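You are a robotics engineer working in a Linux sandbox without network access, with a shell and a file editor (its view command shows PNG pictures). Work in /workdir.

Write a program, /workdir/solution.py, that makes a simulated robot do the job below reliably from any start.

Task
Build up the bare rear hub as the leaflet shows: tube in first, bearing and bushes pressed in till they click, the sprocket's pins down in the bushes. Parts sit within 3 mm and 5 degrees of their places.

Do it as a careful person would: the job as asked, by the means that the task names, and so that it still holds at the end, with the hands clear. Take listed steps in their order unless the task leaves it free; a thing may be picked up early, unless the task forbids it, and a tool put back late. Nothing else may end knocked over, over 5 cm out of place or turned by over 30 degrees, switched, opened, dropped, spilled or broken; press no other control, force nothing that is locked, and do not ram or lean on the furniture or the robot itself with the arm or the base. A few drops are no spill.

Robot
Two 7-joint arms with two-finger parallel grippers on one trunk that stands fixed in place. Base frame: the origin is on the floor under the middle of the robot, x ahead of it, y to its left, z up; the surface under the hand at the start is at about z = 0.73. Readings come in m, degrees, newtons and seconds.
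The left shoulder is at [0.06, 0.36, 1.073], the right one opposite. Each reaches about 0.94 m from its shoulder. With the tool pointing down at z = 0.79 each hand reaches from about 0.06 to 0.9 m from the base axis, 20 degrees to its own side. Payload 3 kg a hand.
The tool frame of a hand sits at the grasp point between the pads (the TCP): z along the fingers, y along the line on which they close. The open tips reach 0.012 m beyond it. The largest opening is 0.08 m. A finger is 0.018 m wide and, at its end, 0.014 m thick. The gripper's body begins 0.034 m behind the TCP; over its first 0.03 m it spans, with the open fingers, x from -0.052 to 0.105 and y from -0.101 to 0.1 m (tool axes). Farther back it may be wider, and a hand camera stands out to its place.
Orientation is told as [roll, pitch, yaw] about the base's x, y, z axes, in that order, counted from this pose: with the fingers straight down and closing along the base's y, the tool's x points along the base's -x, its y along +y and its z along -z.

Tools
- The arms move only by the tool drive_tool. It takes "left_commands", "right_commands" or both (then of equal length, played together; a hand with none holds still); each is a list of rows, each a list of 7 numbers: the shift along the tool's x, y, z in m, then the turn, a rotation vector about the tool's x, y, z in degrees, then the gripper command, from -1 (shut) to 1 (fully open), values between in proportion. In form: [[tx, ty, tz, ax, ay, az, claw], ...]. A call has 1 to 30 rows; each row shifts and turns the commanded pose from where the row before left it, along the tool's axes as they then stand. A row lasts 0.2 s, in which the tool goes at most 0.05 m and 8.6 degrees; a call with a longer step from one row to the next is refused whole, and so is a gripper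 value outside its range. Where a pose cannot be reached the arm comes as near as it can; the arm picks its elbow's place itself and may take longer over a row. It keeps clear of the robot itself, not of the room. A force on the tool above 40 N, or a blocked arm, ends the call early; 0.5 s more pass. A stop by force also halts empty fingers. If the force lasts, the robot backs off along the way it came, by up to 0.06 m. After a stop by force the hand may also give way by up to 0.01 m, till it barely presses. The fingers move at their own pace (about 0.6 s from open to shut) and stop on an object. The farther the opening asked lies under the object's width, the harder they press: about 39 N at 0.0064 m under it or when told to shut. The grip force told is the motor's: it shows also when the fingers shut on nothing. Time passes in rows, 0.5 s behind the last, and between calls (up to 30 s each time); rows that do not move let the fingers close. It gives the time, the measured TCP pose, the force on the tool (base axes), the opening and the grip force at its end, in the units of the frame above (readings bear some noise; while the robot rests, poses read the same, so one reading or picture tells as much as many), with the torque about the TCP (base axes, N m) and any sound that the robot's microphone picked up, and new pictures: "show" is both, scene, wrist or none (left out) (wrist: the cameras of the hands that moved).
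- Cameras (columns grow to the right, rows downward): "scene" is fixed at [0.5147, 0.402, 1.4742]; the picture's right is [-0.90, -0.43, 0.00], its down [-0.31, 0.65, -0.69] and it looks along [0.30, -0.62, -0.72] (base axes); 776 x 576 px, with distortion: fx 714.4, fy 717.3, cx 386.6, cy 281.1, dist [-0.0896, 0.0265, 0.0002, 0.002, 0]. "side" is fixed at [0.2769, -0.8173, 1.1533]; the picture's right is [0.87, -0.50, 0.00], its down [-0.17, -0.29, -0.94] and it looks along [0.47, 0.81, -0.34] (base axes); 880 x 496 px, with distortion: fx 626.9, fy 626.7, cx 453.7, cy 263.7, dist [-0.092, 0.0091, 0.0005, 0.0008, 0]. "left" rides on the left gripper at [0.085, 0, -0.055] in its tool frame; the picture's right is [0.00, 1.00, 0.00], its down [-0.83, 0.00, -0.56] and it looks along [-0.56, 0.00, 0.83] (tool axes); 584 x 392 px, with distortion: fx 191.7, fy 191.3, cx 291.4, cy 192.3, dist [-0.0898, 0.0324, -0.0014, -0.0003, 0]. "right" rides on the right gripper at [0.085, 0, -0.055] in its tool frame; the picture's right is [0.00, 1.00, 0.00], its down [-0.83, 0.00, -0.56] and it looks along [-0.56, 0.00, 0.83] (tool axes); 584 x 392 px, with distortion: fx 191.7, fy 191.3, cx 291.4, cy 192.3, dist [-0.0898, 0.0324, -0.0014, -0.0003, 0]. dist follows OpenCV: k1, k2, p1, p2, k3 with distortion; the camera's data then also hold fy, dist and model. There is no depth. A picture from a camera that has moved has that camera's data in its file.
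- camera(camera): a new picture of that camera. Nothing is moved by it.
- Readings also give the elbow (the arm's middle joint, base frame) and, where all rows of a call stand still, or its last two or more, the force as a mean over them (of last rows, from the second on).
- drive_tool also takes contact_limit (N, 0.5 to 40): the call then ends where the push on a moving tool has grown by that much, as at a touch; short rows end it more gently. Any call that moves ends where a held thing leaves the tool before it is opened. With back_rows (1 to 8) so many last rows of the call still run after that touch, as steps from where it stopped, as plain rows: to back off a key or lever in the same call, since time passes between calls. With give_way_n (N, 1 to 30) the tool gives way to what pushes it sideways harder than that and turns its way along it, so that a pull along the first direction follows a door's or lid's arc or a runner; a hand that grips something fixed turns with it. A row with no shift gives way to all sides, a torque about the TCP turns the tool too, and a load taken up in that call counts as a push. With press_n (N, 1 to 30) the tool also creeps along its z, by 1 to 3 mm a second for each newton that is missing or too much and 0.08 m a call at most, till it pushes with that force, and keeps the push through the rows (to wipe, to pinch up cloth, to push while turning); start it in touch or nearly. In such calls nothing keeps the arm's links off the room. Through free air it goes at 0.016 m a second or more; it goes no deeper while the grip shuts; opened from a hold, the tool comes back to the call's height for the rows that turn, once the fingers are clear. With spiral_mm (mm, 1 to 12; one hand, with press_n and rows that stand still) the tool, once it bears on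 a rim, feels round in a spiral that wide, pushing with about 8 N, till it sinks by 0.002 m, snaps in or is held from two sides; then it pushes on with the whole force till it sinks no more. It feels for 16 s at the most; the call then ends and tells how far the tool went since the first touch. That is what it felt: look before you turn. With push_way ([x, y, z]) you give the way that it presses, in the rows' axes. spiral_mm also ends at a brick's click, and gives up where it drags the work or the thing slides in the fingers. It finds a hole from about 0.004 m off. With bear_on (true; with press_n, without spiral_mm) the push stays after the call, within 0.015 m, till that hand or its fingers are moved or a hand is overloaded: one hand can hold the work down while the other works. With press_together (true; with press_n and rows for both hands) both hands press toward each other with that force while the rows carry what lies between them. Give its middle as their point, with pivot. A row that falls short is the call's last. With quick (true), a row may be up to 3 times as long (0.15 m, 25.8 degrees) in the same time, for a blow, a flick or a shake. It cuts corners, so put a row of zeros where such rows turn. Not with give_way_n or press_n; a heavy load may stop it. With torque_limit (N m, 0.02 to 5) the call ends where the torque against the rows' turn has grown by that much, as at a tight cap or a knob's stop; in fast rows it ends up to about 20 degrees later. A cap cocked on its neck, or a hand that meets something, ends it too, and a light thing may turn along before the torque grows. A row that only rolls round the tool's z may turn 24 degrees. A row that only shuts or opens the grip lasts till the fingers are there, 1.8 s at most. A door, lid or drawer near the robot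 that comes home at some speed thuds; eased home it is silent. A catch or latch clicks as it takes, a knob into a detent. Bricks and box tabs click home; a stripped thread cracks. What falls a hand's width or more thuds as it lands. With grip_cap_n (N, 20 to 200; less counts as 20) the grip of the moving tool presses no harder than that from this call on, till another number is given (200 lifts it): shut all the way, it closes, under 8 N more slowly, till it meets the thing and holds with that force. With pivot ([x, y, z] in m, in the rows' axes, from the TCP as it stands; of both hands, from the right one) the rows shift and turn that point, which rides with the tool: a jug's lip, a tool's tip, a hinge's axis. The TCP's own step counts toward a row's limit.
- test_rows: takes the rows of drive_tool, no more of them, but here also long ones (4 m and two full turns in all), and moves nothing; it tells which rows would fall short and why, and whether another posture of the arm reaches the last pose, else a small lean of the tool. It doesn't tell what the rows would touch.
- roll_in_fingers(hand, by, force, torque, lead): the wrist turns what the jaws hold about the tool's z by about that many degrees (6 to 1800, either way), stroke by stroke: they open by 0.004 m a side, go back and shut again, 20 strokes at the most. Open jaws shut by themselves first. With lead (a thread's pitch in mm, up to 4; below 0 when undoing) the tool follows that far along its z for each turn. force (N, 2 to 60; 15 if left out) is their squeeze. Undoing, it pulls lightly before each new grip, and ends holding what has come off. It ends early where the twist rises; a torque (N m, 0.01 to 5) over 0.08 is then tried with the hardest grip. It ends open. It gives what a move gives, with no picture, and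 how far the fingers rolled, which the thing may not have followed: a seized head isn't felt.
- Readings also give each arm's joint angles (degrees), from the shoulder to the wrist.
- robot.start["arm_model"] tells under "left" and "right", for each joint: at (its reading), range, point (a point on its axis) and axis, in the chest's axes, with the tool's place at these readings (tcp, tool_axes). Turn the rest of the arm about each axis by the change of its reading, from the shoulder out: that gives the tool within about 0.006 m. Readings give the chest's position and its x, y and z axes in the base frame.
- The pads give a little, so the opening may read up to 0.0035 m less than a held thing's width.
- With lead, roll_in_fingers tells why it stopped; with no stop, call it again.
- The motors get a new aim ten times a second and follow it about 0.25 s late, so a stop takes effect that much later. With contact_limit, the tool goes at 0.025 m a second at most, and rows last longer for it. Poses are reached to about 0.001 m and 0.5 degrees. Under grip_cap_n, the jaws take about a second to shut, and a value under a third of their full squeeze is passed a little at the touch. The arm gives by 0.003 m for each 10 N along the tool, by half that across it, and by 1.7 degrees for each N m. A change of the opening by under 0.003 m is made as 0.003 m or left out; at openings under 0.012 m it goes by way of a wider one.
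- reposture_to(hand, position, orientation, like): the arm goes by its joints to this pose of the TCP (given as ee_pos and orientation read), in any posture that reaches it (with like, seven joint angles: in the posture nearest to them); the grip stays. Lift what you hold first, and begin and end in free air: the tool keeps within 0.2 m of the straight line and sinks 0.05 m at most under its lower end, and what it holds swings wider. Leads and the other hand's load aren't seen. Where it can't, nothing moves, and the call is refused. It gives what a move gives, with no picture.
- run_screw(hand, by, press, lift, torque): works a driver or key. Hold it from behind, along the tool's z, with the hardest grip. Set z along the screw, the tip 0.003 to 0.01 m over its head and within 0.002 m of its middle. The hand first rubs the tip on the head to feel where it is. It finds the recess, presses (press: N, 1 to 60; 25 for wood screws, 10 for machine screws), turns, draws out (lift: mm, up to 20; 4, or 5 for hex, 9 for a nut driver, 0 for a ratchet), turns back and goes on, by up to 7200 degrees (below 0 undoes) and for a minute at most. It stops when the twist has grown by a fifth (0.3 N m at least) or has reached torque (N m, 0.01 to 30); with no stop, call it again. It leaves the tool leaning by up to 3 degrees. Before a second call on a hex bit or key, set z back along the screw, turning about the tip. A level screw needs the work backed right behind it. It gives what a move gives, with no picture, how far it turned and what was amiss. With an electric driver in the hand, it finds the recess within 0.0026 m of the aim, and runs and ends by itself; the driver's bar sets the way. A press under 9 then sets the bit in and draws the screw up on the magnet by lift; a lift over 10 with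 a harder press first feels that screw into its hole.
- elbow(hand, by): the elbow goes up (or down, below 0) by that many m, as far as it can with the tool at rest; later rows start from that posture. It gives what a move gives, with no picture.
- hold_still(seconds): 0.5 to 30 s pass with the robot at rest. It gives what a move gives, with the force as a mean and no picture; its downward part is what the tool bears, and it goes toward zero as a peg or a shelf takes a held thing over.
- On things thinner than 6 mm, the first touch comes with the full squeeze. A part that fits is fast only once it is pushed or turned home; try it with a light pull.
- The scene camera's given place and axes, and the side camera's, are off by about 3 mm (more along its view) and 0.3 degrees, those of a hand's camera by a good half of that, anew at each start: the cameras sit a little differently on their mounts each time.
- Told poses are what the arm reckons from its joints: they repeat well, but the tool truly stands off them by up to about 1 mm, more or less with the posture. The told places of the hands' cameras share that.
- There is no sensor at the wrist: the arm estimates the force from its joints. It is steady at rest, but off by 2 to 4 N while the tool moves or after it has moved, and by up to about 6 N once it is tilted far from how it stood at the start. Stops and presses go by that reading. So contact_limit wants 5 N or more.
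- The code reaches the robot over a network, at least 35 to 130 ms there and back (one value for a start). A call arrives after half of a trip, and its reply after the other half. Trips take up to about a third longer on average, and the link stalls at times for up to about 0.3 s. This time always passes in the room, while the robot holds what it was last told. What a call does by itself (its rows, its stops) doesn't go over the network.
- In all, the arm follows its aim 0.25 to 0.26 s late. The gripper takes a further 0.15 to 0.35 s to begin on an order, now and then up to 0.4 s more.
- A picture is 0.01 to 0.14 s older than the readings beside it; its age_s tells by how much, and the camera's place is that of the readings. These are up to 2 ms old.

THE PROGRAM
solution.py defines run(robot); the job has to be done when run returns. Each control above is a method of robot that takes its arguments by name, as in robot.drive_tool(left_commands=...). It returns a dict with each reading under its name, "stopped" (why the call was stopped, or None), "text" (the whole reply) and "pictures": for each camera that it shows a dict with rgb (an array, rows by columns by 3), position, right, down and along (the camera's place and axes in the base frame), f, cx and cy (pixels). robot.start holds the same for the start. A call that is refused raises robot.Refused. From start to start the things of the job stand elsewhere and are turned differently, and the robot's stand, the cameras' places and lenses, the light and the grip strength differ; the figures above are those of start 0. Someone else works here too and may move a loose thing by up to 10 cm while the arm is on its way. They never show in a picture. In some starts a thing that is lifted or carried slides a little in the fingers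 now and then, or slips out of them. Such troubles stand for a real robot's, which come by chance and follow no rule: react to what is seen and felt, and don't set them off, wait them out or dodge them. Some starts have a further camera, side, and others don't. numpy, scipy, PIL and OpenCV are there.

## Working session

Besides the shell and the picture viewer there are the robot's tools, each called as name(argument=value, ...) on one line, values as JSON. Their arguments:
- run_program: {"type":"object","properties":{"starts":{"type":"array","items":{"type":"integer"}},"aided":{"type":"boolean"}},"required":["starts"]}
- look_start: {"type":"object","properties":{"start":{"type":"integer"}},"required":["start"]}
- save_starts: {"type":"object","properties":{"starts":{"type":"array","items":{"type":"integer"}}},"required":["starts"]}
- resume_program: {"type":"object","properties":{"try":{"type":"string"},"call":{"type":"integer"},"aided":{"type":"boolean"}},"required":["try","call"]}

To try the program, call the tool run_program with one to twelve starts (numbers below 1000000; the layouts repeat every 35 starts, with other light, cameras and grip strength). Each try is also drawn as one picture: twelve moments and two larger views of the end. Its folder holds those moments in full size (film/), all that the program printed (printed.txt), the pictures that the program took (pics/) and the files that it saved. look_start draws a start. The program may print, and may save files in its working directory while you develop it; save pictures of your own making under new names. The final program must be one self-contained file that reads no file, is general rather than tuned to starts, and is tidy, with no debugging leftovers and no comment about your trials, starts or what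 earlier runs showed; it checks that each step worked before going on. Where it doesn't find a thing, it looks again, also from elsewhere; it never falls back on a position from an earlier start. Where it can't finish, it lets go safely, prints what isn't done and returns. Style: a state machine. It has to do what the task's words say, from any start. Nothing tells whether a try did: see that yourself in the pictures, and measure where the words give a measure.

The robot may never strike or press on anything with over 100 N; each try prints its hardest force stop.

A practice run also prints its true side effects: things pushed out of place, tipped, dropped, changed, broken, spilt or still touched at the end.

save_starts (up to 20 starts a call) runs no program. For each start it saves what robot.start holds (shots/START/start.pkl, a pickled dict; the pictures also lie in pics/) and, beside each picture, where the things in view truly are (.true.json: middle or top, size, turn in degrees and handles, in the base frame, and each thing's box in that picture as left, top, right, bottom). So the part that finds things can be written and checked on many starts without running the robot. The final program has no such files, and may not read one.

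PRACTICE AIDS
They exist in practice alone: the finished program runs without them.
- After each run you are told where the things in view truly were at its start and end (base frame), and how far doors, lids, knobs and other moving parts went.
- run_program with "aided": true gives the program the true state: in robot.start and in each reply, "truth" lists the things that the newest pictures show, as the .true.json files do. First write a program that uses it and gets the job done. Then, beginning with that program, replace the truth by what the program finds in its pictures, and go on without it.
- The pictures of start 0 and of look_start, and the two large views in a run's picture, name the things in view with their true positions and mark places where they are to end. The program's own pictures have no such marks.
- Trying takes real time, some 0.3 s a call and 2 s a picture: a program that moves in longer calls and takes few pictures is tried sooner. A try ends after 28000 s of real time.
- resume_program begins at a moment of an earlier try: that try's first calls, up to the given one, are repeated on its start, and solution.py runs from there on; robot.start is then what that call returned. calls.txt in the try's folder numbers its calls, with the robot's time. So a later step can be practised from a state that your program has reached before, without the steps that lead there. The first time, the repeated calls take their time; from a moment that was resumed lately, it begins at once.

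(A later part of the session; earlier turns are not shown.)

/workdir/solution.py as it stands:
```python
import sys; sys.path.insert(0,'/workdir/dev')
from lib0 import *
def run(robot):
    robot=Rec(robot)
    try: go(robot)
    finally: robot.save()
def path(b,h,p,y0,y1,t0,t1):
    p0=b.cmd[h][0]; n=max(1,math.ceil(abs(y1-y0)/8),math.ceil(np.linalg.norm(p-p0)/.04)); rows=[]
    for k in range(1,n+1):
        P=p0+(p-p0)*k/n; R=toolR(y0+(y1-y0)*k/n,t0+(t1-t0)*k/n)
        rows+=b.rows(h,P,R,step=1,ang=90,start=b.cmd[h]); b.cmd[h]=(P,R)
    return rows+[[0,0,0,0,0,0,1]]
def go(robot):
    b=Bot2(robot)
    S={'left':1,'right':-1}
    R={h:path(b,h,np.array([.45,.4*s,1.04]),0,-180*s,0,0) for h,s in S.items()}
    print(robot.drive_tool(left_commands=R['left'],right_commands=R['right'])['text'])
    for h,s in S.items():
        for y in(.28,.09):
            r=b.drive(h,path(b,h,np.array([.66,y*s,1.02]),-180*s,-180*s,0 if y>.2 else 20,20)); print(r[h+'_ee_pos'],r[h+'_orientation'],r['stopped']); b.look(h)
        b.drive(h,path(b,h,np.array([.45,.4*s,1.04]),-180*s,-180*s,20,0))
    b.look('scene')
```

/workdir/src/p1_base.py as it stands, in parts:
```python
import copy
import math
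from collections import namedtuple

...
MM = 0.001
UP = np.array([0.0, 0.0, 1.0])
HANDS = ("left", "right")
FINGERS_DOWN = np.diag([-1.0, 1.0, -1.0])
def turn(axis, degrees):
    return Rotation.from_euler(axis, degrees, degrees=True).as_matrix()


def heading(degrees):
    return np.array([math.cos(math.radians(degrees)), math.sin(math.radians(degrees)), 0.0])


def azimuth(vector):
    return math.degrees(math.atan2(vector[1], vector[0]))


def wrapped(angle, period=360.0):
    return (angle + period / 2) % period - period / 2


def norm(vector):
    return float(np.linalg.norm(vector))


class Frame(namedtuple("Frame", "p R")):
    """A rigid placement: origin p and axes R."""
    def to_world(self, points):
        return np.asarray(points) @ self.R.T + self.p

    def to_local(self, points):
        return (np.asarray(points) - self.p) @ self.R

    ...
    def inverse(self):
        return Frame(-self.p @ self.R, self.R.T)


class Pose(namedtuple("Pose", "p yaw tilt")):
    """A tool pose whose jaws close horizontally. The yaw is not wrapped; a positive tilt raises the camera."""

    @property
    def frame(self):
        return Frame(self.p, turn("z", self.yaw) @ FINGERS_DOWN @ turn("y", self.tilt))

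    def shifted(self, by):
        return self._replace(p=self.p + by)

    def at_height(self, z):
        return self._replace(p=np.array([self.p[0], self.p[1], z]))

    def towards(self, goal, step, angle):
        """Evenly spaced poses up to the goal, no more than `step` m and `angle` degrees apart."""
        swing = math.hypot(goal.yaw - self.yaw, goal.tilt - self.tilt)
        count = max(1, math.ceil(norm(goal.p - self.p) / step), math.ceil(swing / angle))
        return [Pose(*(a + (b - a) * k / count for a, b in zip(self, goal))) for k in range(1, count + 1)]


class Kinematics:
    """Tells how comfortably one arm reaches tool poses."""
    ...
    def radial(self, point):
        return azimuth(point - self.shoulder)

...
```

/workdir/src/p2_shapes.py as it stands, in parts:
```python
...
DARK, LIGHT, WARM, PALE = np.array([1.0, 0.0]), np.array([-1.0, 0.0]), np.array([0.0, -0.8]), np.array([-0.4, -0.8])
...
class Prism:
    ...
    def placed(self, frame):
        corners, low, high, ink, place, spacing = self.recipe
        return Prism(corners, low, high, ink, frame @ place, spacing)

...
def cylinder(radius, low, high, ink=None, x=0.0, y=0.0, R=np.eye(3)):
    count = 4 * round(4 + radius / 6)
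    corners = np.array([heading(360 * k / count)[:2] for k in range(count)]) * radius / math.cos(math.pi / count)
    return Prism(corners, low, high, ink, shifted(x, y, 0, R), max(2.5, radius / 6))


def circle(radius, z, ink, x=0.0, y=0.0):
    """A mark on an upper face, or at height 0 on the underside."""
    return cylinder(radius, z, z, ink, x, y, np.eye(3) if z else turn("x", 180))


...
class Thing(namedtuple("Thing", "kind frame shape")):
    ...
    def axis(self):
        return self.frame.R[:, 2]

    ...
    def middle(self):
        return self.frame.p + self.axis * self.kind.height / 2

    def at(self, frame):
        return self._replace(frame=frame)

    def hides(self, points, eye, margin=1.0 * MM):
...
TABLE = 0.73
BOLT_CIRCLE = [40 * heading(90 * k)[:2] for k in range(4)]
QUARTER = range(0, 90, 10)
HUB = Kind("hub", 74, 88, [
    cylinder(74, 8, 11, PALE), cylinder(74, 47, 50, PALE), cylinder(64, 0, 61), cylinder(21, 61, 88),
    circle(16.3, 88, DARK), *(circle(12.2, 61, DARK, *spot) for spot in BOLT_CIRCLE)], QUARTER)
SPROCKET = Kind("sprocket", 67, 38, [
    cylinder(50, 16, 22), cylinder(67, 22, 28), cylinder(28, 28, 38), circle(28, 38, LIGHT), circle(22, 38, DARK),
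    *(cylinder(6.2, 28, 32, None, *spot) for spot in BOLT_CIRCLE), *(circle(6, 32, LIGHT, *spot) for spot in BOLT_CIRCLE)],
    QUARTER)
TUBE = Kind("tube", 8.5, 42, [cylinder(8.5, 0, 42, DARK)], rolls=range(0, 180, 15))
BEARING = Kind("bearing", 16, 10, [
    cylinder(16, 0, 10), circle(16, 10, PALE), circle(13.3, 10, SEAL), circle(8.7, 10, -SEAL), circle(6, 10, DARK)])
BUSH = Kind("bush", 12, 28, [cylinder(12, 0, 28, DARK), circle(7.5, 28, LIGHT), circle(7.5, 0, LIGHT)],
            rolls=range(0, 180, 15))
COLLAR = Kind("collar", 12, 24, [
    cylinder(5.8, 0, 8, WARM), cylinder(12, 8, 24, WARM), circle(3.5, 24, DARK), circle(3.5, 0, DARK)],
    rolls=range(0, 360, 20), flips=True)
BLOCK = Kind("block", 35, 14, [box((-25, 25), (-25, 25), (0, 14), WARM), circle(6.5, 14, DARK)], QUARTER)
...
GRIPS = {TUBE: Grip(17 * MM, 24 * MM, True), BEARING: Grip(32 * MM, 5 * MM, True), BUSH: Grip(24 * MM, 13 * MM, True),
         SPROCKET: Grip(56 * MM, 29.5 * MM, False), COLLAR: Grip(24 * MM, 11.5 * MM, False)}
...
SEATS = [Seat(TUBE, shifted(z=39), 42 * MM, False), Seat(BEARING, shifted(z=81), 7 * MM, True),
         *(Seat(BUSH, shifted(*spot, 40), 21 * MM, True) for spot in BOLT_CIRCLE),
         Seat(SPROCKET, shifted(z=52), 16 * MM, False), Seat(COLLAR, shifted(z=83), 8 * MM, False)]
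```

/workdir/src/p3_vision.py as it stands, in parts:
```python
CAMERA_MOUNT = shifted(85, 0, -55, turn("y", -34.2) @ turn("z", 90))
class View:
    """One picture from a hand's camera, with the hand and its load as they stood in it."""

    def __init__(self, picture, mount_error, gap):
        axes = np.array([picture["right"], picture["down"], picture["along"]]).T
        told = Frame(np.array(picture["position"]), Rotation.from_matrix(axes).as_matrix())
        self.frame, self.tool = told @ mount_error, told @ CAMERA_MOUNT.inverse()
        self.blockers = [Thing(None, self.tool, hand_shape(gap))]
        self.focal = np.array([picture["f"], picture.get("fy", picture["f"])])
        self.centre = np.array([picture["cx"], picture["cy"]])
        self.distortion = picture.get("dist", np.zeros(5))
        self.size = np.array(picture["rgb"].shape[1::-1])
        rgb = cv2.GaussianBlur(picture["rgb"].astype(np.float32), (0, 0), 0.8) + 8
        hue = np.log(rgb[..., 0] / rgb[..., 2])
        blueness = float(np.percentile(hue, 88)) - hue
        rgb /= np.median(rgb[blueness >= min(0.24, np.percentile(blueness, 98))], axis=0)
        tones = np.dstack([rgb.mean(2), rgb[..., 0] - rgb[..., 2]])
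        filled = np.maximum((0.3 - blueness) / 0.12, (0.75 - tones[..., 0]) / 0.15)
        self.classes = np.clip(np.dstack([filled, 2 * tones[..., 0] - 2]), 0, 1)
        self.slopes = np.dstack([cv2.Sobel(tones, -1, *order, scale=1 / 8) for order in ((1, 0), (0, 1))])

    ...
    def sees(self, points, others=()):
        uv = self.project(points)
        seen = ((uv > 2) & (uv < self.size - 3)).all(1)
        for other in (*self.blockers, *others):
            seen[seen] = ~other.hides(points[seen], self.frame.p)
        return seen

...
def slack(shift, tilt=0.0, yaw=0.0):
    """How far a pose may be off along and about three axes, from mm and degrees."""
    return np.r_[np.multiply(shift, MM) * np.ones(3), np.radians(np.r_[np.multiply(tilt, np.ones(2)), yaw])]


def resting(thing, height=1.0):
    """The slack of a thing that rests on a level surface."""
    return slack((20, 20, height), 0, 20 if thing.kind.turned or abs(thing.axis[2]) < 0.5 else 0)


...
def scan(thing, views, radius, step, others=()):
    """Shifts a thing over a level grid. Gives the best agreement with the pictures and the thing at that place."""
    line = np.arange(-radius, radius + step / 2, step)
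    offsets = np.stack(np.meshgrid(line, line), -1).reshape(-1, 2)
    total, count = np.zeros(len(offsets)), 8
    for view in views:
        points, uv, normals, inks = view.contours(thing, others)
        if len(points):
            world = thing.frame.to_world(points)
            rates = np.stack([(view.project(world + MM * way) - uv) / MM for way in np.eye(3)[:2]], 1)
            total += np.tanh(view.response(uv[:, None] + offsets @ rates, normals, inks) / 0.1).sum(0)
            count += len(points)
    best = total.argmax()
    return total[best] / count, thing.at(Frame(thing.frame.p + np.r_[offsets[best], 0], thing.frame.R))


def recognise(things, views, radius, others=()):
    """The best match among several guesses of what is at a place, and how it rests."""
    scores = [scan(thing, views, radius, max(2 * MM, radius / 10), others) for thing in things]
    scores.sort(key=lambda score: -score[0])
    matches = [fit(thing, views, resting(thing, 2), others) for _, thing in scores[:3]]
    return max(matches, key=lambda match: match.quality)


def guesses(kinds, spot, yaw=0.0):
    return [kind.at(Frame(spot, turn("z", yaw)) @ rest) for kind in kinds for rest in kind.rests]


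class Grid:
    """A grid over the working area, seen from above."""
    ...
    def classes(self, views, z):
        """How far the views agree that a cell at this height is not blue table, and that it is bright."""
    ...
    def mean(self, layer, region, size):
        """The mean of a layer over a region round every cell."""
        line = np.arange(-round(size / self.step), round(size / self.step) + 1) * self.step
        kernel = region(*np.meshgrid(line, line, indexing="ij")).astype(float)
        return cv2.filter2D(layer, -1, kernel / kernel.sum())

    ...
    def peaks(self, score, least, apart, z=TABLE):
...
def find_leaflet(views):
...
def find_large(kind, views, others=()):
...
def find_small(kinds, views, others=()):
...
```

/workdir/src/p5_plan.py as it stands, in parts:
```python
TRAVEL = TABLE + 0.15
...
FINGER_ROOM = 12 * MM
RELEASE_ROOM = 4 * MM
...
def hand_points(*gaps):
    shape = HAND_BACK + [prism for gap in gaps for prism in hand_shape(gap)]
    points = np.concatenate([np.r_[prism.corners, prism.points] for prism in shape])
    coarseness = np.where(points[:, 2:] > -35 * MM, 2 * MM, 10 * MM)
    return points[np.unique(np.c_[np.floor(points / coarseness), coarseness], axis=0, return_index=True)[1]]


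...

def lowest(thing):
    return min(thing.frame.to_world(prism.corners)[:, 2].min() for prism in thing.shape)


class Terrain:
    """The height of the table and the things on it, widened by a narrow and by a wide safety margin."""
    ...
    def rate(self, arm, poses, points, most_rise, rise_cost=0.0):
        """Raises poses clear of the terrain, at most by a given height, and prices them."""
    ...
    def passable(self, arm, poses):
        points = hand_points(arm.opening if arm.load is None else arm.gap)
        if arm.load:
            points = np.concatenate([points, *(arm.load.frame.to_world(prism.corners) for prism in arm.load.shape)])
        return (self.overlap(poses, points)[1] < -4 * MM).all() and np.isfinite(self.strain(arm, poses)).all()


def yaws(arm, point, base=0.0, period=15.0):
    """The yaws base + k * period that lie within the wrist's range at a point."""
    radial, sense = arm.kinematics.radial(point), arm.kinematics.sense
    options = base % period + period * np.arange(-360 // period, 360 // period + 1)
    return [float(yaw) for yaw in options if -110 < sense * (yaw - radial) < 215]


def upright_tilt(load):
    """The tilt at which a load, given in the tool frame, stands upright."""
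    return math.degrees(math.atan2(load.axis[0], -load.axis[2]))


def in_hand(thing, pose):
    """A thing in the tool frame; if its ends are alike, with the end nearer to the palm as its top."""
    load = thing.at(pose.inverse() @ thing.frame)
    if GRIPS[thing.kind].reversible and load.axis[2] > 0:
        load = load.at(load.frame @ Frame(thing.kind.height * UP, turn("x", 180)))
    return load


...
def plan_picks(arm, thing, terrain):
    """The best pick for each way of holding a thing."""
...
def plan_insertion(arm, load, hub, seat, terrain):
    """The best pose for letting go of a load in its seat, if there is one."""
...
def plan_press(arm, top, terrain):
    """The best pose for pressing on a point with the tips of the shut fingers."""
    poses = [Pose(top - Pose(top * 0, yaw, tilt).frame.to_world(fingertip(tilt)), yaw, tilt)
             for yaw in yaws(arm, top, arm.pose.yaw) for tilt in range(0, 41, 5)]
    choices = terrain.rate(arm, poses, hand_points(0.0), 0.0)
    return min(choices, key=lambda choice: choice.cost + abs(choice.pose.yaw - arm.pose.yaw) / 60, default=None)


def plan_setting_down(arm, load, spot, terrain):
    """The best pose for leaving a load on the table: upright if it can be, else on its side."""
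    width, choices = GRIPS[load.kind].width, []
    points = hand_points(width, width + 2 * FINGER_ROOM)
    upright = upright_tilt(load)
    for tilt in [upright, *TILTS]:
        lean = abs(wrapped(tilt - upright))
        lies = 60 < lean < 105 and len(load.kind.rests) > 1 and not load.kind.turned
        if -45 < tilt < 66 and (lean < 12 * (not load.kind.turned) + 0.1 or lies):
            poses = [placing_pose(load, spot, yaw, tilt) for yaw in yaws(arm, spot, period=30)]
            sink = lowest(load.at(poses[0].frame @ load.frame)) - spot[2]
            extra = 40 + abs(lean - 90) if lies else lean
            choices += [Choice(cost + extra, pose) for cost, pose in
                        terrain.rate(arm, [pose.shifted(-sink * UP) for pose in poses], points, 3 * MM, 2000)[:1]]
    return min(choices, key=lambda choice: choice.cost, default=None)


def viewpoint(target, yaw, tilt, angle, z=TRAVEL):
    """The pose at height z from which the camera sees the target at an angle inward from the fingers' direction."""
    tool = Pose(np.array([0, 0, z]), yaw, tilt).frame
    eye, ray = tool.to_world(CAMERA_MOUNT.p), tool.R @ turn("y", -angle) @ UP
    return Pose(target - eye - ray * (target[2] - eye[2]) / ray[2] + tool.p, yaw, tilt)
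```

```bash
cd /workdir && python - <<'E'
import re
def sub(f,a,b,n=1):
    s=open(f).read(); assert s.count(a)>=1,(f,a); open(f,'w').write(s.replace(a,b) if n==0 else s.replace(a,b,n))
sub('src/p1_base.py','import copy\n','import copy\nimport itertools\n')
sub('src/p2_shapes.py','''    def at(self, frame):
        return self._replace(frame=frame)
''','''    @property
    def corners(self):
        return self.frame.to_world(np.concatenate([prism.corners for prism in self.shape]))

    def at(self, frame):
        return self._replace(frame=frame)

    def moved(self, by):
        return self.at(Frame(self.frame.p + by, self.frame.R))

    def set_on(self, level):
        return self.moved((level - self.corners[:, 2].min()) * UP)
''')
sub('src/p2_shapes.py','''    *(cylinder(6.2, 28, 32, None, *spot) for spot in BOLT_CIRCLE), *(circle(6, 32, LIGHT, *spot) for spot in BOLT_CIRCLE)],
    QUARTER)''','''    *(prism for spot in BOLT_CIRCLE for prism in (
        cylinder(4.6, 0, 16, None, *spot), cylinder(6.2, 28, 32, None, *spot), circle(6, 32, LIGHT, *spot)))], QUARTER)''')
sub('src/p3_vision.py','''    def __init__(self, picture, mount_error, gap):
        axes = np.array([picture["right"], picture["down"], picture["along"]]).T
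        told = Frame(np.array(picture["position"]), Rotation.from_matrix(axes).as_matrix())''','''    def __init__(self, picture, mount_error, gap, height_error=0.0):
        axes = np.array([picture["right"], picture["down"], picture["along"]]).T
        told = Frame(np.array(picture["position"]) - height_error * UP, Rotation.from_matrix(axes).as_matrix())''')
sub('src/p3_vision.py','''thing.at(Frame(thing.frame.p + np.r_[offsets[best], 0], thing.frame.R))''','thing.moved(np.r_[offsets[best], 0])')
sub('src/p3_vision.py','''def recognise(things, views, radius, others=()):''','''def recognise(things, views, radius, others=(), height=2.0):''')
sub('src/p3_vision.py','resting(thing, 2), others)','resting(thing, height), others)')
sub('src/p5_plan.py','''def lowest(thing):
    return min(thing.frame.to_world(prism.corners)[:, 2].min() for prism in thing.shape)


''','')
sub('src/p5_plan.py','''            points = np.concatenate([points, *(arm.load.frame.to_world(prism.corners) for prism in arm.load.shape)])''','''            points = np.r_[points, arm.load.corners]''')
sub('src/p5_plan.py','''sink = lowest(load.at(poses[0].frame @ load.frame)) - spot[2]''','''sink = poses[0].frame.to_world(load.corners)[:, 2].min() - spot[2]''')
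sub('src/p5_plan.py','''        points = hand_points(arm.opening if arm.load is None else arm.gap)''','''        points = hand_points(arm.gap)''')
E
cat > src/p4_arm.py <<'E'


class Setback(Exception):
    """A step did not work out; the job takes a fresh look and goes on from there."""


class Arm:
    """Moves one arm along poses and keeps track of where it is and what it holds."""

    def __init__(self, robot, name):
        self.robot, self.name = robot, name
        self.kinematics = Kinematics(robot.start, name)
        self.mount_error, self.height_error, self.calibrated = shifted(), 0.0, False
        self.offset = np.zeros(3)
        self.load, self.clicks = None, 0
        self.read(robot.start)
        self.opening, self.command = self.gap, self.tool
        self.pose = Pose(self.tool.p, azimuth(-self.tool.R[:, 0]), 0.0)

    def read(self, reply):
        angles = reply[self.name + "_orientation"]
        self.measured = Frame(np.array(reply[self.name + "_ee_pos"]),
                              Rotation.from_euler("xyz", angles, degrees=True).as_matrix() @ FINGERS_DOWN)
        self.gap = reply[self.name + "_finger_gap"]
        self.force = np.array(reply[self.name + "_ft_force"])
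        self.clicks += any("heard" in line and ("snap" in line or "click" in line) for line in reply["text"].splitlines())

    @property
    def tool(self):
        """The tool's frame, reckoned like the places that its camera gives."""
        return Frame(self.measured.p + self.offset, self.measured.R)

    @property
    def held(self):
        return self.load.at(self.tool @ self.load.frame)

    def drive(self, poses, **options):
        """Plays one row for each pose. Tells whether the rows ran to their end."""
        claw = float(np.clip(self.opening / 0.04 - 1, -1, 1))
        for first in range(0, len(poses), 30):
            rows = []
            for self.pose in poses[first:first + 30]:
                step, self.command = self.command.inverse() @ self.pose.frame, self.pose.frame
                rows.append([*step.p.tolist(), *Rotation.from_matrix(step.R).as_rotvec(degrees=True).tolist(), claw])
            reply = self.robot.drive_tool(**{self.name + "_commands": rows}, **options)
            self.read(reply)
            if reply["stopped"] or norm(self.tool.p - self.command.p) > 1.5 * MM:
                self.adopt_reading()
            if self.load and self.gap < GRIPS[self.load.kind].width - 5 * MM:
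                kind, self.load = self.load.kind, None
                raise Setback(f"the {kind.name} slipped out of the fingers")
            if reply["stopped"]:
                return False
        return True

    def adopt_reading(self):
        tool, yaw = self.tool, self.pose.yaw
        yaw += wrapped(azimuth(tool.R[:, 1]) - 90 - yaw)
        self.pose = Pose(tool.p, yaw, math.degrees(math.atan2(tool.R[2, 0], -tool.R[2, 2])))
        self.command = tool

    def follow(self, *goals, step=35 * MM):
        """Goes through free air from goal to goal and comes to rest at the last."""
        for remaining in (goals, goals[-1:], goals[-1:]):
            poses = [self.pose]
            for goal in remaining:
                poses += poses[-1].towards(goal, step, 7.5)
            if not self.drive(poses[1:] + poses[-1:]):
                raise Setback(f"the {self.name} arm was stopped on its way")
            if norm(self.tool.p - goals[-1].p) < 4 * MM:
                return
        raise Setback(f"the {self.name} arm fell short of its goal")

    def rise(self, z):
        if self.pose.p[2] < z:
            self.follow(self.pose.at_height(z), step=15 * MM)

    def feel(self, goal, step=1 * MM, limit=8):
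        """Moves gently to the goal. Tells whether it got there without a touch."""
        return self.drive(self.pose.towards(goal, step, 2), contact_limit=limit)

    def push(self, force, rows=8, **options):
        """Presses straight down."""
        self.drive([self.pose] * rows, press_n=force, push_way=(-UP @ self.command.R).tolist(), **options)

    def set_fingers(self, opening):
        if opening != self.opening:
            self.opening = opening
            self.drive([self.pose])

    def look(self):
        picture = self.robot.camera(camera=self.name)["pictures"][self.name]
        view = View(picture, self.mount_error, self.gap, self.height_error)
        change = view.tool.p - self.tool.p
        self.offset = self.offset + change
        self.pose, self.command = self.pose.shifted(change), Frame(self.command.p + change, self.command.R)
        return view
E
cat >> src/p5_plan.py <<'E'


def plan_views(arm, target, terrain, slants, heights=(TRAVEL,)):
    """Viewpoints that see a target at given angles to the vertical, the handiest first."""
    poses = [viewpoint(target, yaw, tilt, tilt + slant, z) for yaw in yaws(arm, target, arm.pose.yaw, 30)
             for tilt in (0, 15, 30) for slant in slants for z in heights if 8 <= tilt + slant <= 45]
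    choices = terrain.rate(arm, poses, hand_points(0.08), 0.0)
    return [pose for _, pose in sorted(choices, key=lambda c: c.cost + abs(c.pose.yaw - arm.pose.yaw) / 30)]


def plan_route(arm, goal, terrain):
    """Waypoints to a goal: up, across and down, if need be higher or drawn back toward the shoulder."""
    ends = [pose.at_height(max(pose.p[2], TRAVEL)) for pose in (arm.pose, goal)]
    for back, up in sorted(itertools.product((0.0, 0.06, 0.14), (0.0, 0.04, 0.1)), key=sum):
        detour = [pose.shifted(up * UP - back * heading(arm.kinematics.radial(pose.p))) for pose in ends]
        legs = zip([ends[0], *detour], [*detour, ends[1]])
        poses = [pose for a, b in legs for pose in a.towards(b, 0.02, 8) if pose is not a]
        clear = [pose for pose in poses if all(norm(pose.p - end.p) + abs(pose.yaw - end.yaw) * MM > 12 * MM for end in ends)]
        if not clear or terrain.passable(arm, clear):
            return [ends[0], *detour, ends[1], goal]
    return None
E
cat > src/p6_job.py <<'E'


SURE = 0.45
HOVER = 12 * MM
PARKING = Pose(np.array([0.45, 0.40, 1.04]), -180.0, 0.0)
STATIONS = [((0.66, 0.28), (0.66, 0.09)), ((0.58, 0.20), (0.60, 0.0)), ((0.70, 0.38), (0.70, 0.16))]
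MOST_SETBACKS = 14

Transfer = namedtuple("Transfer", "cost arm part pick seat")


def mirrored(pose, arm):
    """A pose of the left arm, or its mirror image for the right one."""
    side = -arm.kinematics.sense
    return Pose(pose.p * (1, side, 1), pose.yaw * side, pose.tilt)


class Bench:
    """What is known about the things on the table, and which seats are still empty."""

    def __init__(self):
        self.assembly, self.seats = copy.copy(HUB), list(SEATS)
        self.fixed, self.loose, self.bare_spots = {}, [], []

    @property
    def hub(self):
        return self.fixed["hub"]

    def things(self, but=None):
        return [thing for thing in (*self.fixed.values(), *self.loose) if thing is not but]

    def terrain(self, but=None):
        return Terrain(self.things(but))

    def next_seats(self):
        return [seat for seat in self.seats if seat.kind is self.seats[0].kind]

    def take_stock(self, views, held):
        """Finds everything anew. Gives the kinds of the parts that are still missing."""
        for name, match in (("leaflet", find_leaflet(views)), ("hub", None)):
            match = match or find_large(self.assembly, views, [self.fixed["leaflet"]] if self.fixed else [])
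            if match is None or match.quality < 0.8 * SURE or match.thing.kind.name != name:
                raise Setback(f"the {name} is not in sight")
            self.fixed[name] = match.thing.set_on(TABLE)
        self.loose, wanted = [], [seat.kind for seat in self.seats] + [BLOCK]
        for kind in held:
            wanted.remove(kind)
        for kind in (SPROCKET, BLOCK):
            self.accept([find_large(kind, views, self.things())] if kind in wanted else [], wanted)
        small = [kind for kind in (TUBE, BEARING, BUSH, COLLAR) if kind in wanted]
        self.accept(find_small(small, views, self.things()) if small else [], wanted)
        self.bare_spots = find_bare_spots(views)
        return [kind for kind in wanted if kind is not BLOCK]

    def accept(self, matches, wanted):
        for thing, quality, _ in filter(None, matches):
            apart = all(norm((thing.middle - other.middle)[:2]) > 15 * MM for other in self.loose)
            if quality > 0.9 * SURE and thing.kind in wanted and apart:
                wanted.remove(thing.kind)
                self.loose.append(thing.set_on(TABLE))

    def replace(self, old, new):
        self.loose = [new if thing is old else thing for thing in self.loose if new or thing is not old]

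    def relocate(self, part, views, radius, any_way_up=False):
        """Finds a loose part again near its place."""
        options = [part.set_on(TABLE)]
        if any_way_up and not part.kind.turned:
            options += guesses([part.kind], np.r_[part.middle[:2], TABLE])
        match = recognise(options, views, radius, self.things(part), 0.3)
        if match.quality < SURE:
            raise Setback(f"the {part.kind.name} is not where it was")
        self.replace(part, match.thing)
        return match.thing

    def check_neighbours(self, part, view):
        for thing in self.loose:
            if thing is not part and norm(thing.middle - part.middle) < 0.12 + thing.kind.radius:
                if view.sees(thing.corners, self.things(thing)).mean() > 0.8:
                    match = recognise([thing], [view], 6 * MM, self.things(thing), 0.3)
                    if match.quality < 0.4 * SURE:
                        raise Setback(f"the {thing.kind.name} has been moved")
                    if match.quality > SURE:
                        self.replace(thing, match.thing.set_on(TABLE))

    def relocate_hub(self, views, radius=8 * MM):
        match = recognise([self.hub.set_on(TABLE)], views, radius, self.things(self.hub), 0.3)
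        if match.quality < 0.8 * SURE:
            raise Setback("the hub is not where it was")
        self.fixed["hub"] = match.thing

    def fill(self, seat):
        """From now on the seat's part counts as a piece of the hub."""
        self.seats = [other for other in self.seats if other is not seat]
        self.assembly.shape = self.assembly.shape + [prism.placed(seat.place) for prism in seat.kind.shape]
        symmetric = seat.kind is not BUSH or all(other.kind is not BUSH for other in self.seats)
        self.assembly.rests = [shifted(R=turn("z", yaw)) for yaw in range(0, 90 if symmetric else 360, 10)]
        self.fixed["hub"] = self.assembly.at(self.hub.frame)


class Job:
    """The state machine. Each state does one step, checks it and returns the next state."""

    def __init__(self, robot):
        self.arms = [Arm(robot, name) for name in HANDS]
        self.bench = Bench()
        self.arm = self.transfer = None
        self.surveys = self.setbacks = self.presses = 0

    def travel(self, arm, goal, but=None):
        route = plan_route(arm, goal, self.bench.terrain(but)) if "hub" in self.bench.fixed else [goal]
        if route is None:
            raise Setback(f"the {arm.name} arm has no clear way")
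        arm.follow(*route)

    def park(self, arm):
        goal = mirrored(PARKING, arm)
        if norm(arm.pose.p - goal.p) > 0.01:
            self.travel(arm, goal)

    def look_down_on(self, target, pose, but=None):
        """Looks at a target from as nearly straight above as the tool's orientation in a pose allows."""
        arm, terrain = self.arm, self.bench.terrain(but)
        wide = arm.load is not None and arm.load.kind is SPROCKET
        steepest = 5 if wide else np.clip(pose.tilt, 8, 30)
        for angle, z in itertools.product((steepest, steepest + 12), (TRAVEL + 0.04 * wide, TRAVEL + 0.06)):
            spot = viewpoint(target, pose.yaw, pose.tilt, angle, z)
            if terrain.passable(arm, [spot]):
                break
        else:
            spot = pose.at_height(TRAVEL + 0.04 * wide)
        self.travel(arm, spot, but)
        return self.look()

    def look(self):
        """A view in which the arm's load is accounted for."""
        arm = self.arm
        view = arm.look()
        if arm.load:
            self.check_load(view)
            view.blockers.append(arm.load.at(view.tool @ arm.load.frame))
        return view

    def check_load(self, view):
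        arm = self.arm
        held, yaw = arm.load.at(view.tool @ arm.load.frame), 3 * arm.load.kind.turned
        steady = fit(held, [view], slack((1, 0.3, 0.2), (0, 0.3), yaw), axes=view.tool.R)
        slid = fit(held, [view], slack((4, 0.3, 4), (0, 8), yaw), axes=view.tool.R, reaches=(7, 5, 3, 2, 1.5, 1.2))
        best = slid if slid.quality > 1.15 * steady.quality else steady
        arm.load = best.thing.at(view.tool.inverse() @ best.thing.frame)

    def plan_transfers(self, arms, parts, seats):
        """The cheapest way to bring each part to each seat, by their indices."""
        plans, insertions, whole = {}, {}, self.bench.terrain()
        for i, part in enumerate(parts):
            terrain = self.bench.terrain(part)
            for arm in arms:
                change = 2 * (arm is not self.arm) + 2 * (not arm.calibrated)
                for pick in plan_picks(arm, part, terrain):
                    load = in_hand(part, pick.pose.frame)
                    for j, seat in enumerate(seats):
                        key = arm.name, j, round(upright_tilt(load) / 5), abs(part.axis[2]) > 0.5
                        if key not in insertions:
                            insertions[key] = plan_insertion(arm, load, self.bench.hub, seat,
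                                                             whole if len(parts) > 1 else terrain)
                        if insertions[key]:
                            plan = Transfer(pick.cost + insertions[key].cost + change, arm, part, pick.pose, seat)
                            plans[i, j] = min(plans.get((i, j), plan), plan, key=lambda option: option.cost)
        return plans

    def plan_relay(self, arms, part):
        """The cheapest way to move a part to where it can be taken differently."""
        terrain, plans = self.bench.terrain(part), []
        for arm in arms:
            for pick in plan_picks(arm, part, terrain):
                drop = self.plan_rest(arm, in_hand(part, pick.pose.frame), terrain, 1)
                if drop:
                    plans.append(Transfer(pick.cost + drop.cost, arm, part, pick.pose, None))
        return min(plans, key=lambda plan: plan.cost, default=None)

    def plan_rest(self, arm, load, terrain, count):
        options = [plan_setting_down(arm, load, spot, terrain) for spot in self.bench.bare_spots[:count]]
        return min(filter(None, options), key=lambda option: option.cost, default=None)

    def begin(self):
        for arm in self.arms:
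            self.park(arm)
        return self.survey

    def survey(self):
        views, stations = [], STATIONS[self.surveys % len(STATIONS)]
        self.surveys += 1
        if self.arm:
            self.park(self.arm)
        for self.arm in self.arms:
            for x, y in stations:
                self.travel(self.arm, mirrored(Pose(np.array([x, y, 1.02]), PARKING.yaw, 20.0), self.arm))
                views.append(self.look())
            self.park(self.arm)
        missing = self.bench.take_stock(views, [arm.load.kind for arm in self.arms if arm.load])
        if missing and (self.surveys == 1 or len(missing) == len(self.bench.next_seats()) and missing[0] is self.bench.seats[0].kind):
            raise Setback(f"the {missing[0].name} is not in sight")
        return self.choose

    def choose(self):
        if not self.bench.seats:
            return self.finish
        for arm in self.arms:
            if arm.load:
                self.arm = arm
                return self.carry
        seats = self.bench.next_seats()
        parts = [thing for thing in self.bench.loose if thing.kind is seats[0].kind]
        if not parts:
            raise Setback(f"the {seats[0].kind.name} is not in sight")
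        plans = self.plan_transfers(self.arms, parts, seats)
        pairings = [[plans[pair] for pair in enumerate(order) if pair in plans]
                    for order in itertools.permutations(range(len(seats)))]
        options = min(pairings, key=lambda pairing: sum(plan.cost - 100 for plan in pairing))
        options = options or list(filter(None, (self.plan_relay(self.arms, part) for part in parts)))
        if not options:
            raise Setback(f"the {seats[0].kind.name} is out of reach")
        self.transfer = min(options, key=lambda plan: plan.cost)
        if self.transfer.arm is not self.arm:
            self.park(self.arm)
            self.arm = self.transfer.arm
        return self.approach if self.arm.calibrated else self.calibrate

    def calibrate(self):
        """Learns how the camera sits on its mount from views all round the hub."""
        arm, bench = self.arm, self.bench
        options = plan_views(arm, bench.hub.frame.p + 0.06 * UP, bench.terrain(), (0, 25), (TRAVEL, TRAVEL + 0.06))
        spots = options[:1]
        for _ in range(3 * bool(options)):
            spots.append(max(options, key=lambda pose: min(
                norm(pose.frame.to_world(CAMERA_MOUNT.p) - spot.frame.to_world(CAMERA_MOUNT.p))
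                + 0.1 * norm(pose.frame.R - spot.frame.R) for spot in spots)))
        views = []
        for spot in sorted(spots, key=lambda pose: -arm.kinematics.sense * pose.yaw):
            self.travel(arm, spot)
            views.append(arm.look())
        hub = recognise([bench.hub], views, 8 * MM, bench.things(bench.hub)).thing
        match = fit(hub, views, resting(hub, 3), bench.things(bench.hub), mount=slack(1.7, 0.4, 0.6),
                    reaches=(4, 3, 2, 1.5, 1.2, 1.2))
        if match.quality < SURE:
            raise Setback("the hub is not where it was")
        arm.mount_error, arm.height_error, arm.calibrated = match.mount, match.thing.frame.p[2] - TABLE, True
        bench.fixed["hub"] = match.thing.set_on(TABLE)
        return self.approach

    def approach(self):
        arm, bench, (_, _, part, pick, seat) = self.arm, self.bench, self.transfer
        arm.set_fingers(min(0.08, GRIPS[part.kind].width + 2 * FINGER_ROOM))
        self.views = [self.look_down_on(part.middle, pick)]
        part = bench.relocate(part, self.views, 12 * MM, any_way_up=True)
        bench.check_neighbours(part, self.views[0])
        plan = self.plan_transfers([arm], [part], [seat]).get((0, 0)) if seat else None
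        self.transfer = plan or self.plan_relay([arm], part)
        return self.grasp if self.transfer else self.choose

    def grasp(self):
        arm, bench, (_, _, part, pick, seat) = self.arm, self.bench, self.transfer
        self.travel(arm, pick.shifted(45 * MM * UP))
        found = bench.relocate(part, self.views + [arm.look()], 3 * MM)
        turned = wrapped(azimuth((found.frame.R @ part.frame.R.T)[:, 0]))
        pick = pick.shifted((found.middle - part.middle) * (1, 1, 0))._replace(yaw=pick.yaw + turned)
        arm.follow(pick.shifted(35 * MM * UP))
        if not arm.feel(pick, 3 * MM):
            raise Setback(f"the fingers touched something beside the {part.kind.name}")
        arm.set_fingers(0.0)
        if abs(arm.gap + 1 * MM - GRIPS[part.kind].width) > 2.5 * MM:
            arm.set_fingers(GRIPS[part.kind].width + FINGER_ROOM)
            raise Setback(f"the fingers missed the {part.kind.name}")
        view = arm.look()
        held = found.set_on(TABLE)
        held = held.moved(-view.tool.R[:, 1] * view.tool.to_local(held.middle)[1])
        held = fit(held, [view], slack((3, 3, 0.3), 0, 5 * part.kind.turned), bench.things(found)).thing
        arm.load = in_hand(held, view.tool)
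        bench.replace(found, None)
        arm.rise(TRAVEL)
        return self.carry

    def plan_seating(self, seats):
        terrain = self.bench.terrain()
        for seat in seats:
            choice = plan_insertion(self.arm, self.arm.load, self.bench.hub, seat, terrain)
            if choice:
                return seat, choice.pose
        return None, None

    def carry(self):
        seats = sorted(self.bench.next_seats(), key=lambda seat: seat is not self.transfer.seat)
        self.seat, pose = self.plan_seating(seats)
        if pose is None:
            return self.set_down
        self.views = [self.look_down_on(self.bench.hub.frame.p + 0.06 * UP, pose)]
        self.bench.relocate_hub(self.views)
        return self.align

    def align(self):
        arm, bench = self.arm, self.bench
        seat, pose = self.plan_seating([self.seat])
        if pose is None:
            return self.carry
        opening = (bench.hub.frame @ seat.place).p[2] + seat.depth
        self.reach = opening - pose.frame.to_world(arm.load.frame.p)[2]
        self.travel(arm, pose.shifted((self.reach + HOVER) * UP))
        bench.relocate_hub(self.views + [self.look()], 3 * MM)
        return self.insert

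    def insert(self):
        arm, seat = self.arm, self.seat
        goal = self.bench.hub.frame @ seat.place
        opening = goal.p + seat.depth * UP
        self.clicks, self.presses = arm.clicks, 0
        for height in (8 * MM, 5 * MM, 2.5 * MM):
            spin = wrapped(azimuth(goal.R[:, 0]) - azimuth(arm.held.frame.R[:, 0]), 90) * seat.kind.turned
            arm.feel(arm.pose.shifted(opening + height * UP - arm.held.frame.p)._replace(yaw=arm.pose.yaw + spin))
        arm.feel(arm.pose.shifted(opening - self.reach * UP - arm.held.frame.p))
        enough = min(self.reach - 1.5 * MM, 5 * MM)
        if opening[2] - arm.held.frame.p[2] < enough:
            arm.push(10, 2, spiral_mm=4)
        if opening[2] - arm.held.frame.p[2] < enough:
            self.count_setback(f"the {seat.kind.name} did not go in")
            arm.rise(TRAVEL)
            return self.carry
        arm.load = None
        arm.set_fingers(GRIPS[seat.kind].width + 2 * RELEASE_ROOM)
        arm.rise(TRAVEL)
        return self.inspect

    def inspect(self):
        arm, bench, seat = self.arm, self.bench, self.seat
        home = seat.kind.at(bench.hub.frame @ seat.place)
        spots = plan_views(arm, home.middle, Terrain(bench.things() + [home.moved(seat.depth * UP)]), (28,))
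        if spots:
            self.travel(arm, spots[0])
        view = arm.look()
        bench.relocate_hub([view])
        home = seat.kind.at(bench.hub.frame @ seat.place)
        raised = [home.moved(height * UP) for height in np.arange(0, seat.depth + 8 * MM, 1.5 * MM)]
        guess = max((scan(thing, [view], 1 * MM, 1 * MM, [bench.hub]) for thing in raised), key=lambda score: score[0])[1]
        match = fit(guess, [view], slack((0.3, 0.3, 3), 1, 1 * seat.kind.turned), [bench.hub])
        self.seen = match
        seen = match.quality > 0.8 * SURE
        if not seen and seat.kind is not TUBE:
            raise Setback(f"the {seat.kind.name} is not in its seat")
        self.proud = match.thing.frame.p[2] - home.frame.p[2] if seen else 0.0
        waiting = seat.pressed and arm.clicks == self.clicks
        if (waiting or self.proud > 2.5 * MM) and self.presses < 3:
            return self.press
        if self.proud > 2.5 * MM:
            raise Setback(f"the {seat.kind.name} does not go home")
        bench.fill(seat)
        return self.choose

    def press(self):
        arm, bench, seat = self.arm, self.bench, self.seat
        top = (bench.hub.frame @ seat.place).p + seat.kind.height * UP
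        choice = plan_press(arm, top, bench.terrain())
        if choice is None:
            raise Setback(f"the {seat.kind.name} cannot be pressed")
        arm.set_fingers(0.0)
        self.travel(arm, choice.pose.shifted((self.proud + 12 * MM) * UP))
        arm.feel(choice.pose.shifted((self.proud + 2 * MM) * UP), 2 * MM)
        arm.push(min(30, 26 + 4 * self.presses) if seat.pressed else 12)
        self.presses += 1
        arm.rise(TRAVEL)
        arm.set_fingers(0.05)
        return self.inspect

    def set_down(self):
        arm, bench = self.arm, self.bench
        choice = self.plan_rest(arm, arm.load, bench.terrain(), 5)
        if choice is None:
            raise Setback(f"there is no room for the {arm.load.kind.name}")
        self.travel(arm, choice.pose.shifted(15 * MM * UP))
        arm.feel(choice.pose.shifted(-1 * MM * UP), limit=6)
        kind, arm.load = arm.load.kind, None
        arm.set_fingers(min(0.08, GRIPS[kind].width + 2 * FINGER_ROOM))
        arm.rise(TRAVEL)
        return self.survey

    def count_setback(self, reason):
        self.setbacks += 1
        print(f"Setback: {reason}.")

    def recover(self):
        if self.setbacks > MOST_SETBACKS:
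            return self.give_up
        for arm in self.arms:
            arm.rise(TRAVEL)
        return self.survey

    def give_up(self):
        print("Not done:", ", ".join(seat.kind.name for seat in self.bench.seats))
        return None

    def finish(self):
        self.park(self.arm)
        print("The hub is built up.")
        return None


def run(robot):
    job = Job(robot)
    state = job.begin
    while state:
        try:
            state = state()
        except (Setback, robot.Refused) as trouble:
            job.count_setback(trouble)
            state = job.recover if job.setbacks <= MOST_SETBACKS + 2 else None
E
cat >> src/p3_vision.py <<'E'


def find_bare_spots(views):
    """Places with plenty of bare table round them, the handiest for both arms first."""
    grid = Grid(5 * MM)
    room = cv2.distanceTransform((grid.classes(views, TABLE)[0] < 0.5).astype(np.uint8), cv2.DIST_L2, 5) * grid.step
    score = np.minimum(room, 0.08) - 0.15 * np.linalg.norm(grid.cells - (0.64, 0.0), axis=-1)
    return grid.peaks(np.where(room > 0.035, score, -1), -0.5, 0.04)
E
cat > dev/tail.py <<'E'


# ---- development only
import pickle, time, traceback, sys
class _Rec:
    def __init__(s, robot):
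        s._r = robot; s.log = [('start', {}, robot.start)]; s.start = robot.start; s.Refused = robot.Refused
        s.truth = robot.start.get('truth')
    def __getattr__(s, n):
        f = getattr(s._r, n)
        def g(**kw):
            r = f(**kw); s.log.append((n, kw, r))
            if r.get('truth'): s.truth = r['truth']
            if n == 'drive_tool':
                h = 'left' if 'left_commands' in kw else 'right'
                o = {k: v for k, v in kw.items() if 'commands' not in k and k != 'push_way'}
                extra = [l for l in r['text'].splitlines() if 'heard' in l or 'spiral' in l or 'felt' in l]
                if o or r['stopped'] or extra:
                    _d('    #%d' % (len(s.log) - 1), h[0], len(kw[h + '_commands']), o, np.array(r[h + '_ee_pos']) * 1000, 'F', r[h + '_ft_force'], 'g', r[h + '_finger_gap'], (r['stopped'] or '')[:70], *extra)
            return r
        return g
_f = open('diag.txt', 'w')
np.set_printoptions(precision=1, suppress=True, linewidth=200)
def _d(*a):
    print(*a, file=_f, flush=True)
def _err(t):
    c = [x for x in (_R.truth or []) if x['name'].split()[-1] == t.kind.name]
    if not c: return ''
    x = min(c, key=lambda x: norm(t.middle - x['centre']))
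    return 'err%s tilt%s' % ((t.middle - x['centre']) * 1000, x.get('tilt'))
_fit = fit
def fit(thing, views, *a, **k):
    m = _fit(thing, views, *a, **k); c = sys._getframe(1).f_code.co_name
    if c in ('check_load', 'grasp', 'inspect', 'calibrate'):
        t = m.thing; l = t.at(views[-1].tool.inverse() @ t.frame)
        _d('    #%d fit' % (len(_R.log) - 1), c, t.kind.name, 'q%.2f' % m.quality, _err(t), *(('load', l.frame.p * 1000, 'up%.1f' % upright_tilt(l)) if c in ('check_load', 'grasp') else ()))
    return m
_recognise = recognise
def recognise(things, views, *a, **k):
    m = _recognise(things, views, *a, **k); c = sys._getframe(1).f_code.co_name
    if c in ('relocate', 'relocate_hub') or c == 'check_neighbours' and m.quality < .5:
        _d('    #%d' % (len(_R.log) - 1), c, m.thing.kind.name, 'q%.2f' % m.quality, m.thing.middle * 1000, _err(m.thing))
    return m
_run = run
def run(robot):
    global _R
    _R = _Rec(robot); t0 = time.time(); snaps = []
    def wrap(name):
        f = getattr(Job, name)
        def g(job):
            t = job.transfer
            _d('%s #%d t%d' % (name, len(_R.log) - 1, time.time() - t0), job.arm.name if job.arm else '',
               *((t.part.kind.name, t.part.middle * 1000, 'c%.1f y%.0f t%.0f' % (t.cost, t.pick.yaw, t.pick.tilt), t.seat and t.seat.place.p * 1000) if t and name in ('approach', 'grasp') else ()),
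               *(('reach%.1f y%.0f t%.0f' % (job.reach * 1000, job.arm.pose.yaw, job.arm.pose.tilt),) if name == 'insert' else ()))
            try: return f(job)
            except Exception as e:
                _d('  !!', repr(e)); raise
            finally:
                if name == 'survey': _d('   ', *['%s%s' % (t.kind.name[:3], (t.middle * 1000).round()) for t in job.bench.things()])
                snaps.append((name, len(_R.log) - 1, [(t.kind.name, t.frame.p, t.frame.R) for t in job.bench.things()],
                              {a.name: (tuple(a.mount_error), a.height_error, a.load and (a.load.kind.name, *a.load.frame)) for a in job.arms}, [i for i, s in enumerate(SEATS) if not any(s is o for o in job.bench.seats)]))
        setattr(Job, name, g)
    for name in STATE_NAMES: wrap(name)
    try: _run(_R)
    except Exception: _d(traceback.format_exc()); print('CRASH', traceback.format_exc()[-300:])
    finally:
        _d('end t%d' % (time.time() - t0), 'calls', len(_R.log), 'sim', [r['time_s'] for _, _, r in _R.log if 'time_s' in r][-1])
        for _, _, r in _R.log[1:]:
            for p in r.get('pictures', {}).values(): p['rgb'] = None
        pickle.dump(_R.log, open('log.pkl', 'wb')); pickle.dump(snaps, open('snaps.pkl', 'wb'))
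STATE_NAMES = 'begin survey choose calibrate approach grasp carry align insert inspect press set_down recover give_up finish'.split()
E
cat > build.sh <<'E'
#!/bin/sh
cd /workdir
cat src/p*.py > solution.py
[ "$1" = final ] || cat dev/tail.py >> solution.py
python -m py_compile solution.py && wc -l solution.py
E
chmod +x build.sh; ./build.sh; ls runs/008_start0 runs/008_start0/pics | head -30
```

```text
1321 solution.py
runs/008_start0:
calls.txt
film
film.png
log.pkl
pics
printed.txt
solution.py

runs/008_start0/pics:
000_left.json
000_left.png
000_right.json
000_right.png
000_scene.json
000_scene.png
000_side.json
000_side.png
004_left.json
004_left.png
006_left.json
006_left.png
010_right.json
010_right.png
012_right.json
012_right.png
015_scene.json
015_scene.png
```

run_program(starts=[22], aided=true)

```text
start 22: the program ran to its end; ended at 2366 s after 909 calls; force stops 0; side effects: none; picture: runs/009_start22/film.png
truly, at the start (base frame, m): bare rear hub middle [0.759, -0.18, 0.774], turned -89.0 degrees; black bearing spacer tube middle [0.751, -0.05, 0.751], turned 152.0 degrees; rear sprocket middle [0.591, -0.192, 0.749], turned -93.0 degrees; axle collar middle [0.667, -0.396, 0.742], turned 148.0 degrees; sealed wheel bearing middle [0.776, 0.012, 0.735], turned 105.0 degrees; rubber cush bush middle [0.602, 0.113, 0.744], turned -10.0 degrees; rubber cush bush middle [0.674, -0.032, 0.744], turned 0.0 degrees; rubber cush bush middle [0.659, -0.329, 0.744], turned 167.0 degrees; rubber cush bush middle [0.797, 0.121, 0.744], turned 70.0 degrees; collar block middle [0.775, -0.32, 0.737], turned -90.0 degrees; blue plastic tray middle [0.76, 0.395, 0.745], turned -90.0 degrees
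truly, at the end (base frame, m): bare rear hub middle [0.833, 0.005, 0.774], turned 3.0 degrees; black bearing spacer tube middle [0.833, 0.006, 0.79], turned -100.0 degrees; rear sprocket middle [0.591, -0.192, 0.749], turned -93.0 degrees; axle collar middle [0.667, -0.396, 0.742], turned 148.0 degrees; sealed wheel bearing middle [0.833, 0.005, 0.816], turned 167.0 degrees; rubber cush bush middle [0.86, 0.035, 0.784], turned 23.0 degrees; rubber cush bush middle [0.863, -0.022, 0.784], turned -27.0 degrees; rubber cush bush middle [0.806, -0.024, 0.784], turned 114.0 degrees; rubber cush bush middle [0.804, 0.032, 0.784], turned 31.0 degrees; rear hub leaflet middle [0.995, -0.164, 0.863], turned -92.0 degrees; collar block middle [0.775, -0.32, 0.737], turned -90.0 degrees; blue plastic tray middle [0.76, 0.395, 0.745], turned -90.0 degrees
Setback: the tube is out of reach.
Setback: the bush does not go home.
Setback: the bush is not where it was.
Setback: the right arm fell short of its goal.
Setback: the right arm fell short of its goal.
Setback: the bush did not go in.
Setback: the bush did not go in.
Setback: the bush did not go in.
Setback: the bush did not go in.
Setback: the bush did not go in.
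Setback: the bush did not go in.
Setback: the bush did not go in.
Setback: the bush did not go in.
Setback: the bush did not go in.
Setback: the bush did not go in.
Setback: the bush did not go in.
Setback: the bush did not go in.
Setback: the bush did not go in.
Setback: the bush did not go in.
Setback: the bush did not go in.
Setback: the bush did not go in.
Setback: the bush did not go in.
Setback: the bush did not go in.
Setback: the bush did not go in.
Setback: the bush did not go in.
Setback: the bush did not go in.
Setback: the bush did not go in.
Setback: the bush did not go in.
Setback: the bush did not go in.
Setback: the bush did not go in.
Setback: the bush did not go in.
Setback: the bush did not go in.
Setback: the bush did not go in.
Setback: the bush did not go in.
Setback: the bush did not go in.
Setback: the bush did not go in.
Setback: the bush did not go in.
Setback: the bush did not go in.
Setback: the bush did not go in.
Setback: the bush did not go in.
Setback: the bush did not go in.
Setback: the bush did not go in.
Setback: the bush did not go in.
Setback: the bush did not go in.
Setback: the bush did not go in.
Setback: the bush did not go in.
Setback: the bush did not go in.
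Setback: the bush did not go in.
Setback: the bush did not go in.
Setback: the bush did not go in.
Setback: the bush did not go in.
Setback: the bush did not go in.
Setback: the bush did not go in.
Setback: the bush did not go in.
Setback: the bush did not go in.
Setback: the bush did not go in.
Setback: the bush did not go in.
Setback: the bush did not go in.
Setback: the bush did not go in.
Setback: the bush did not go in.
Setback: the bush is not in sight.
```

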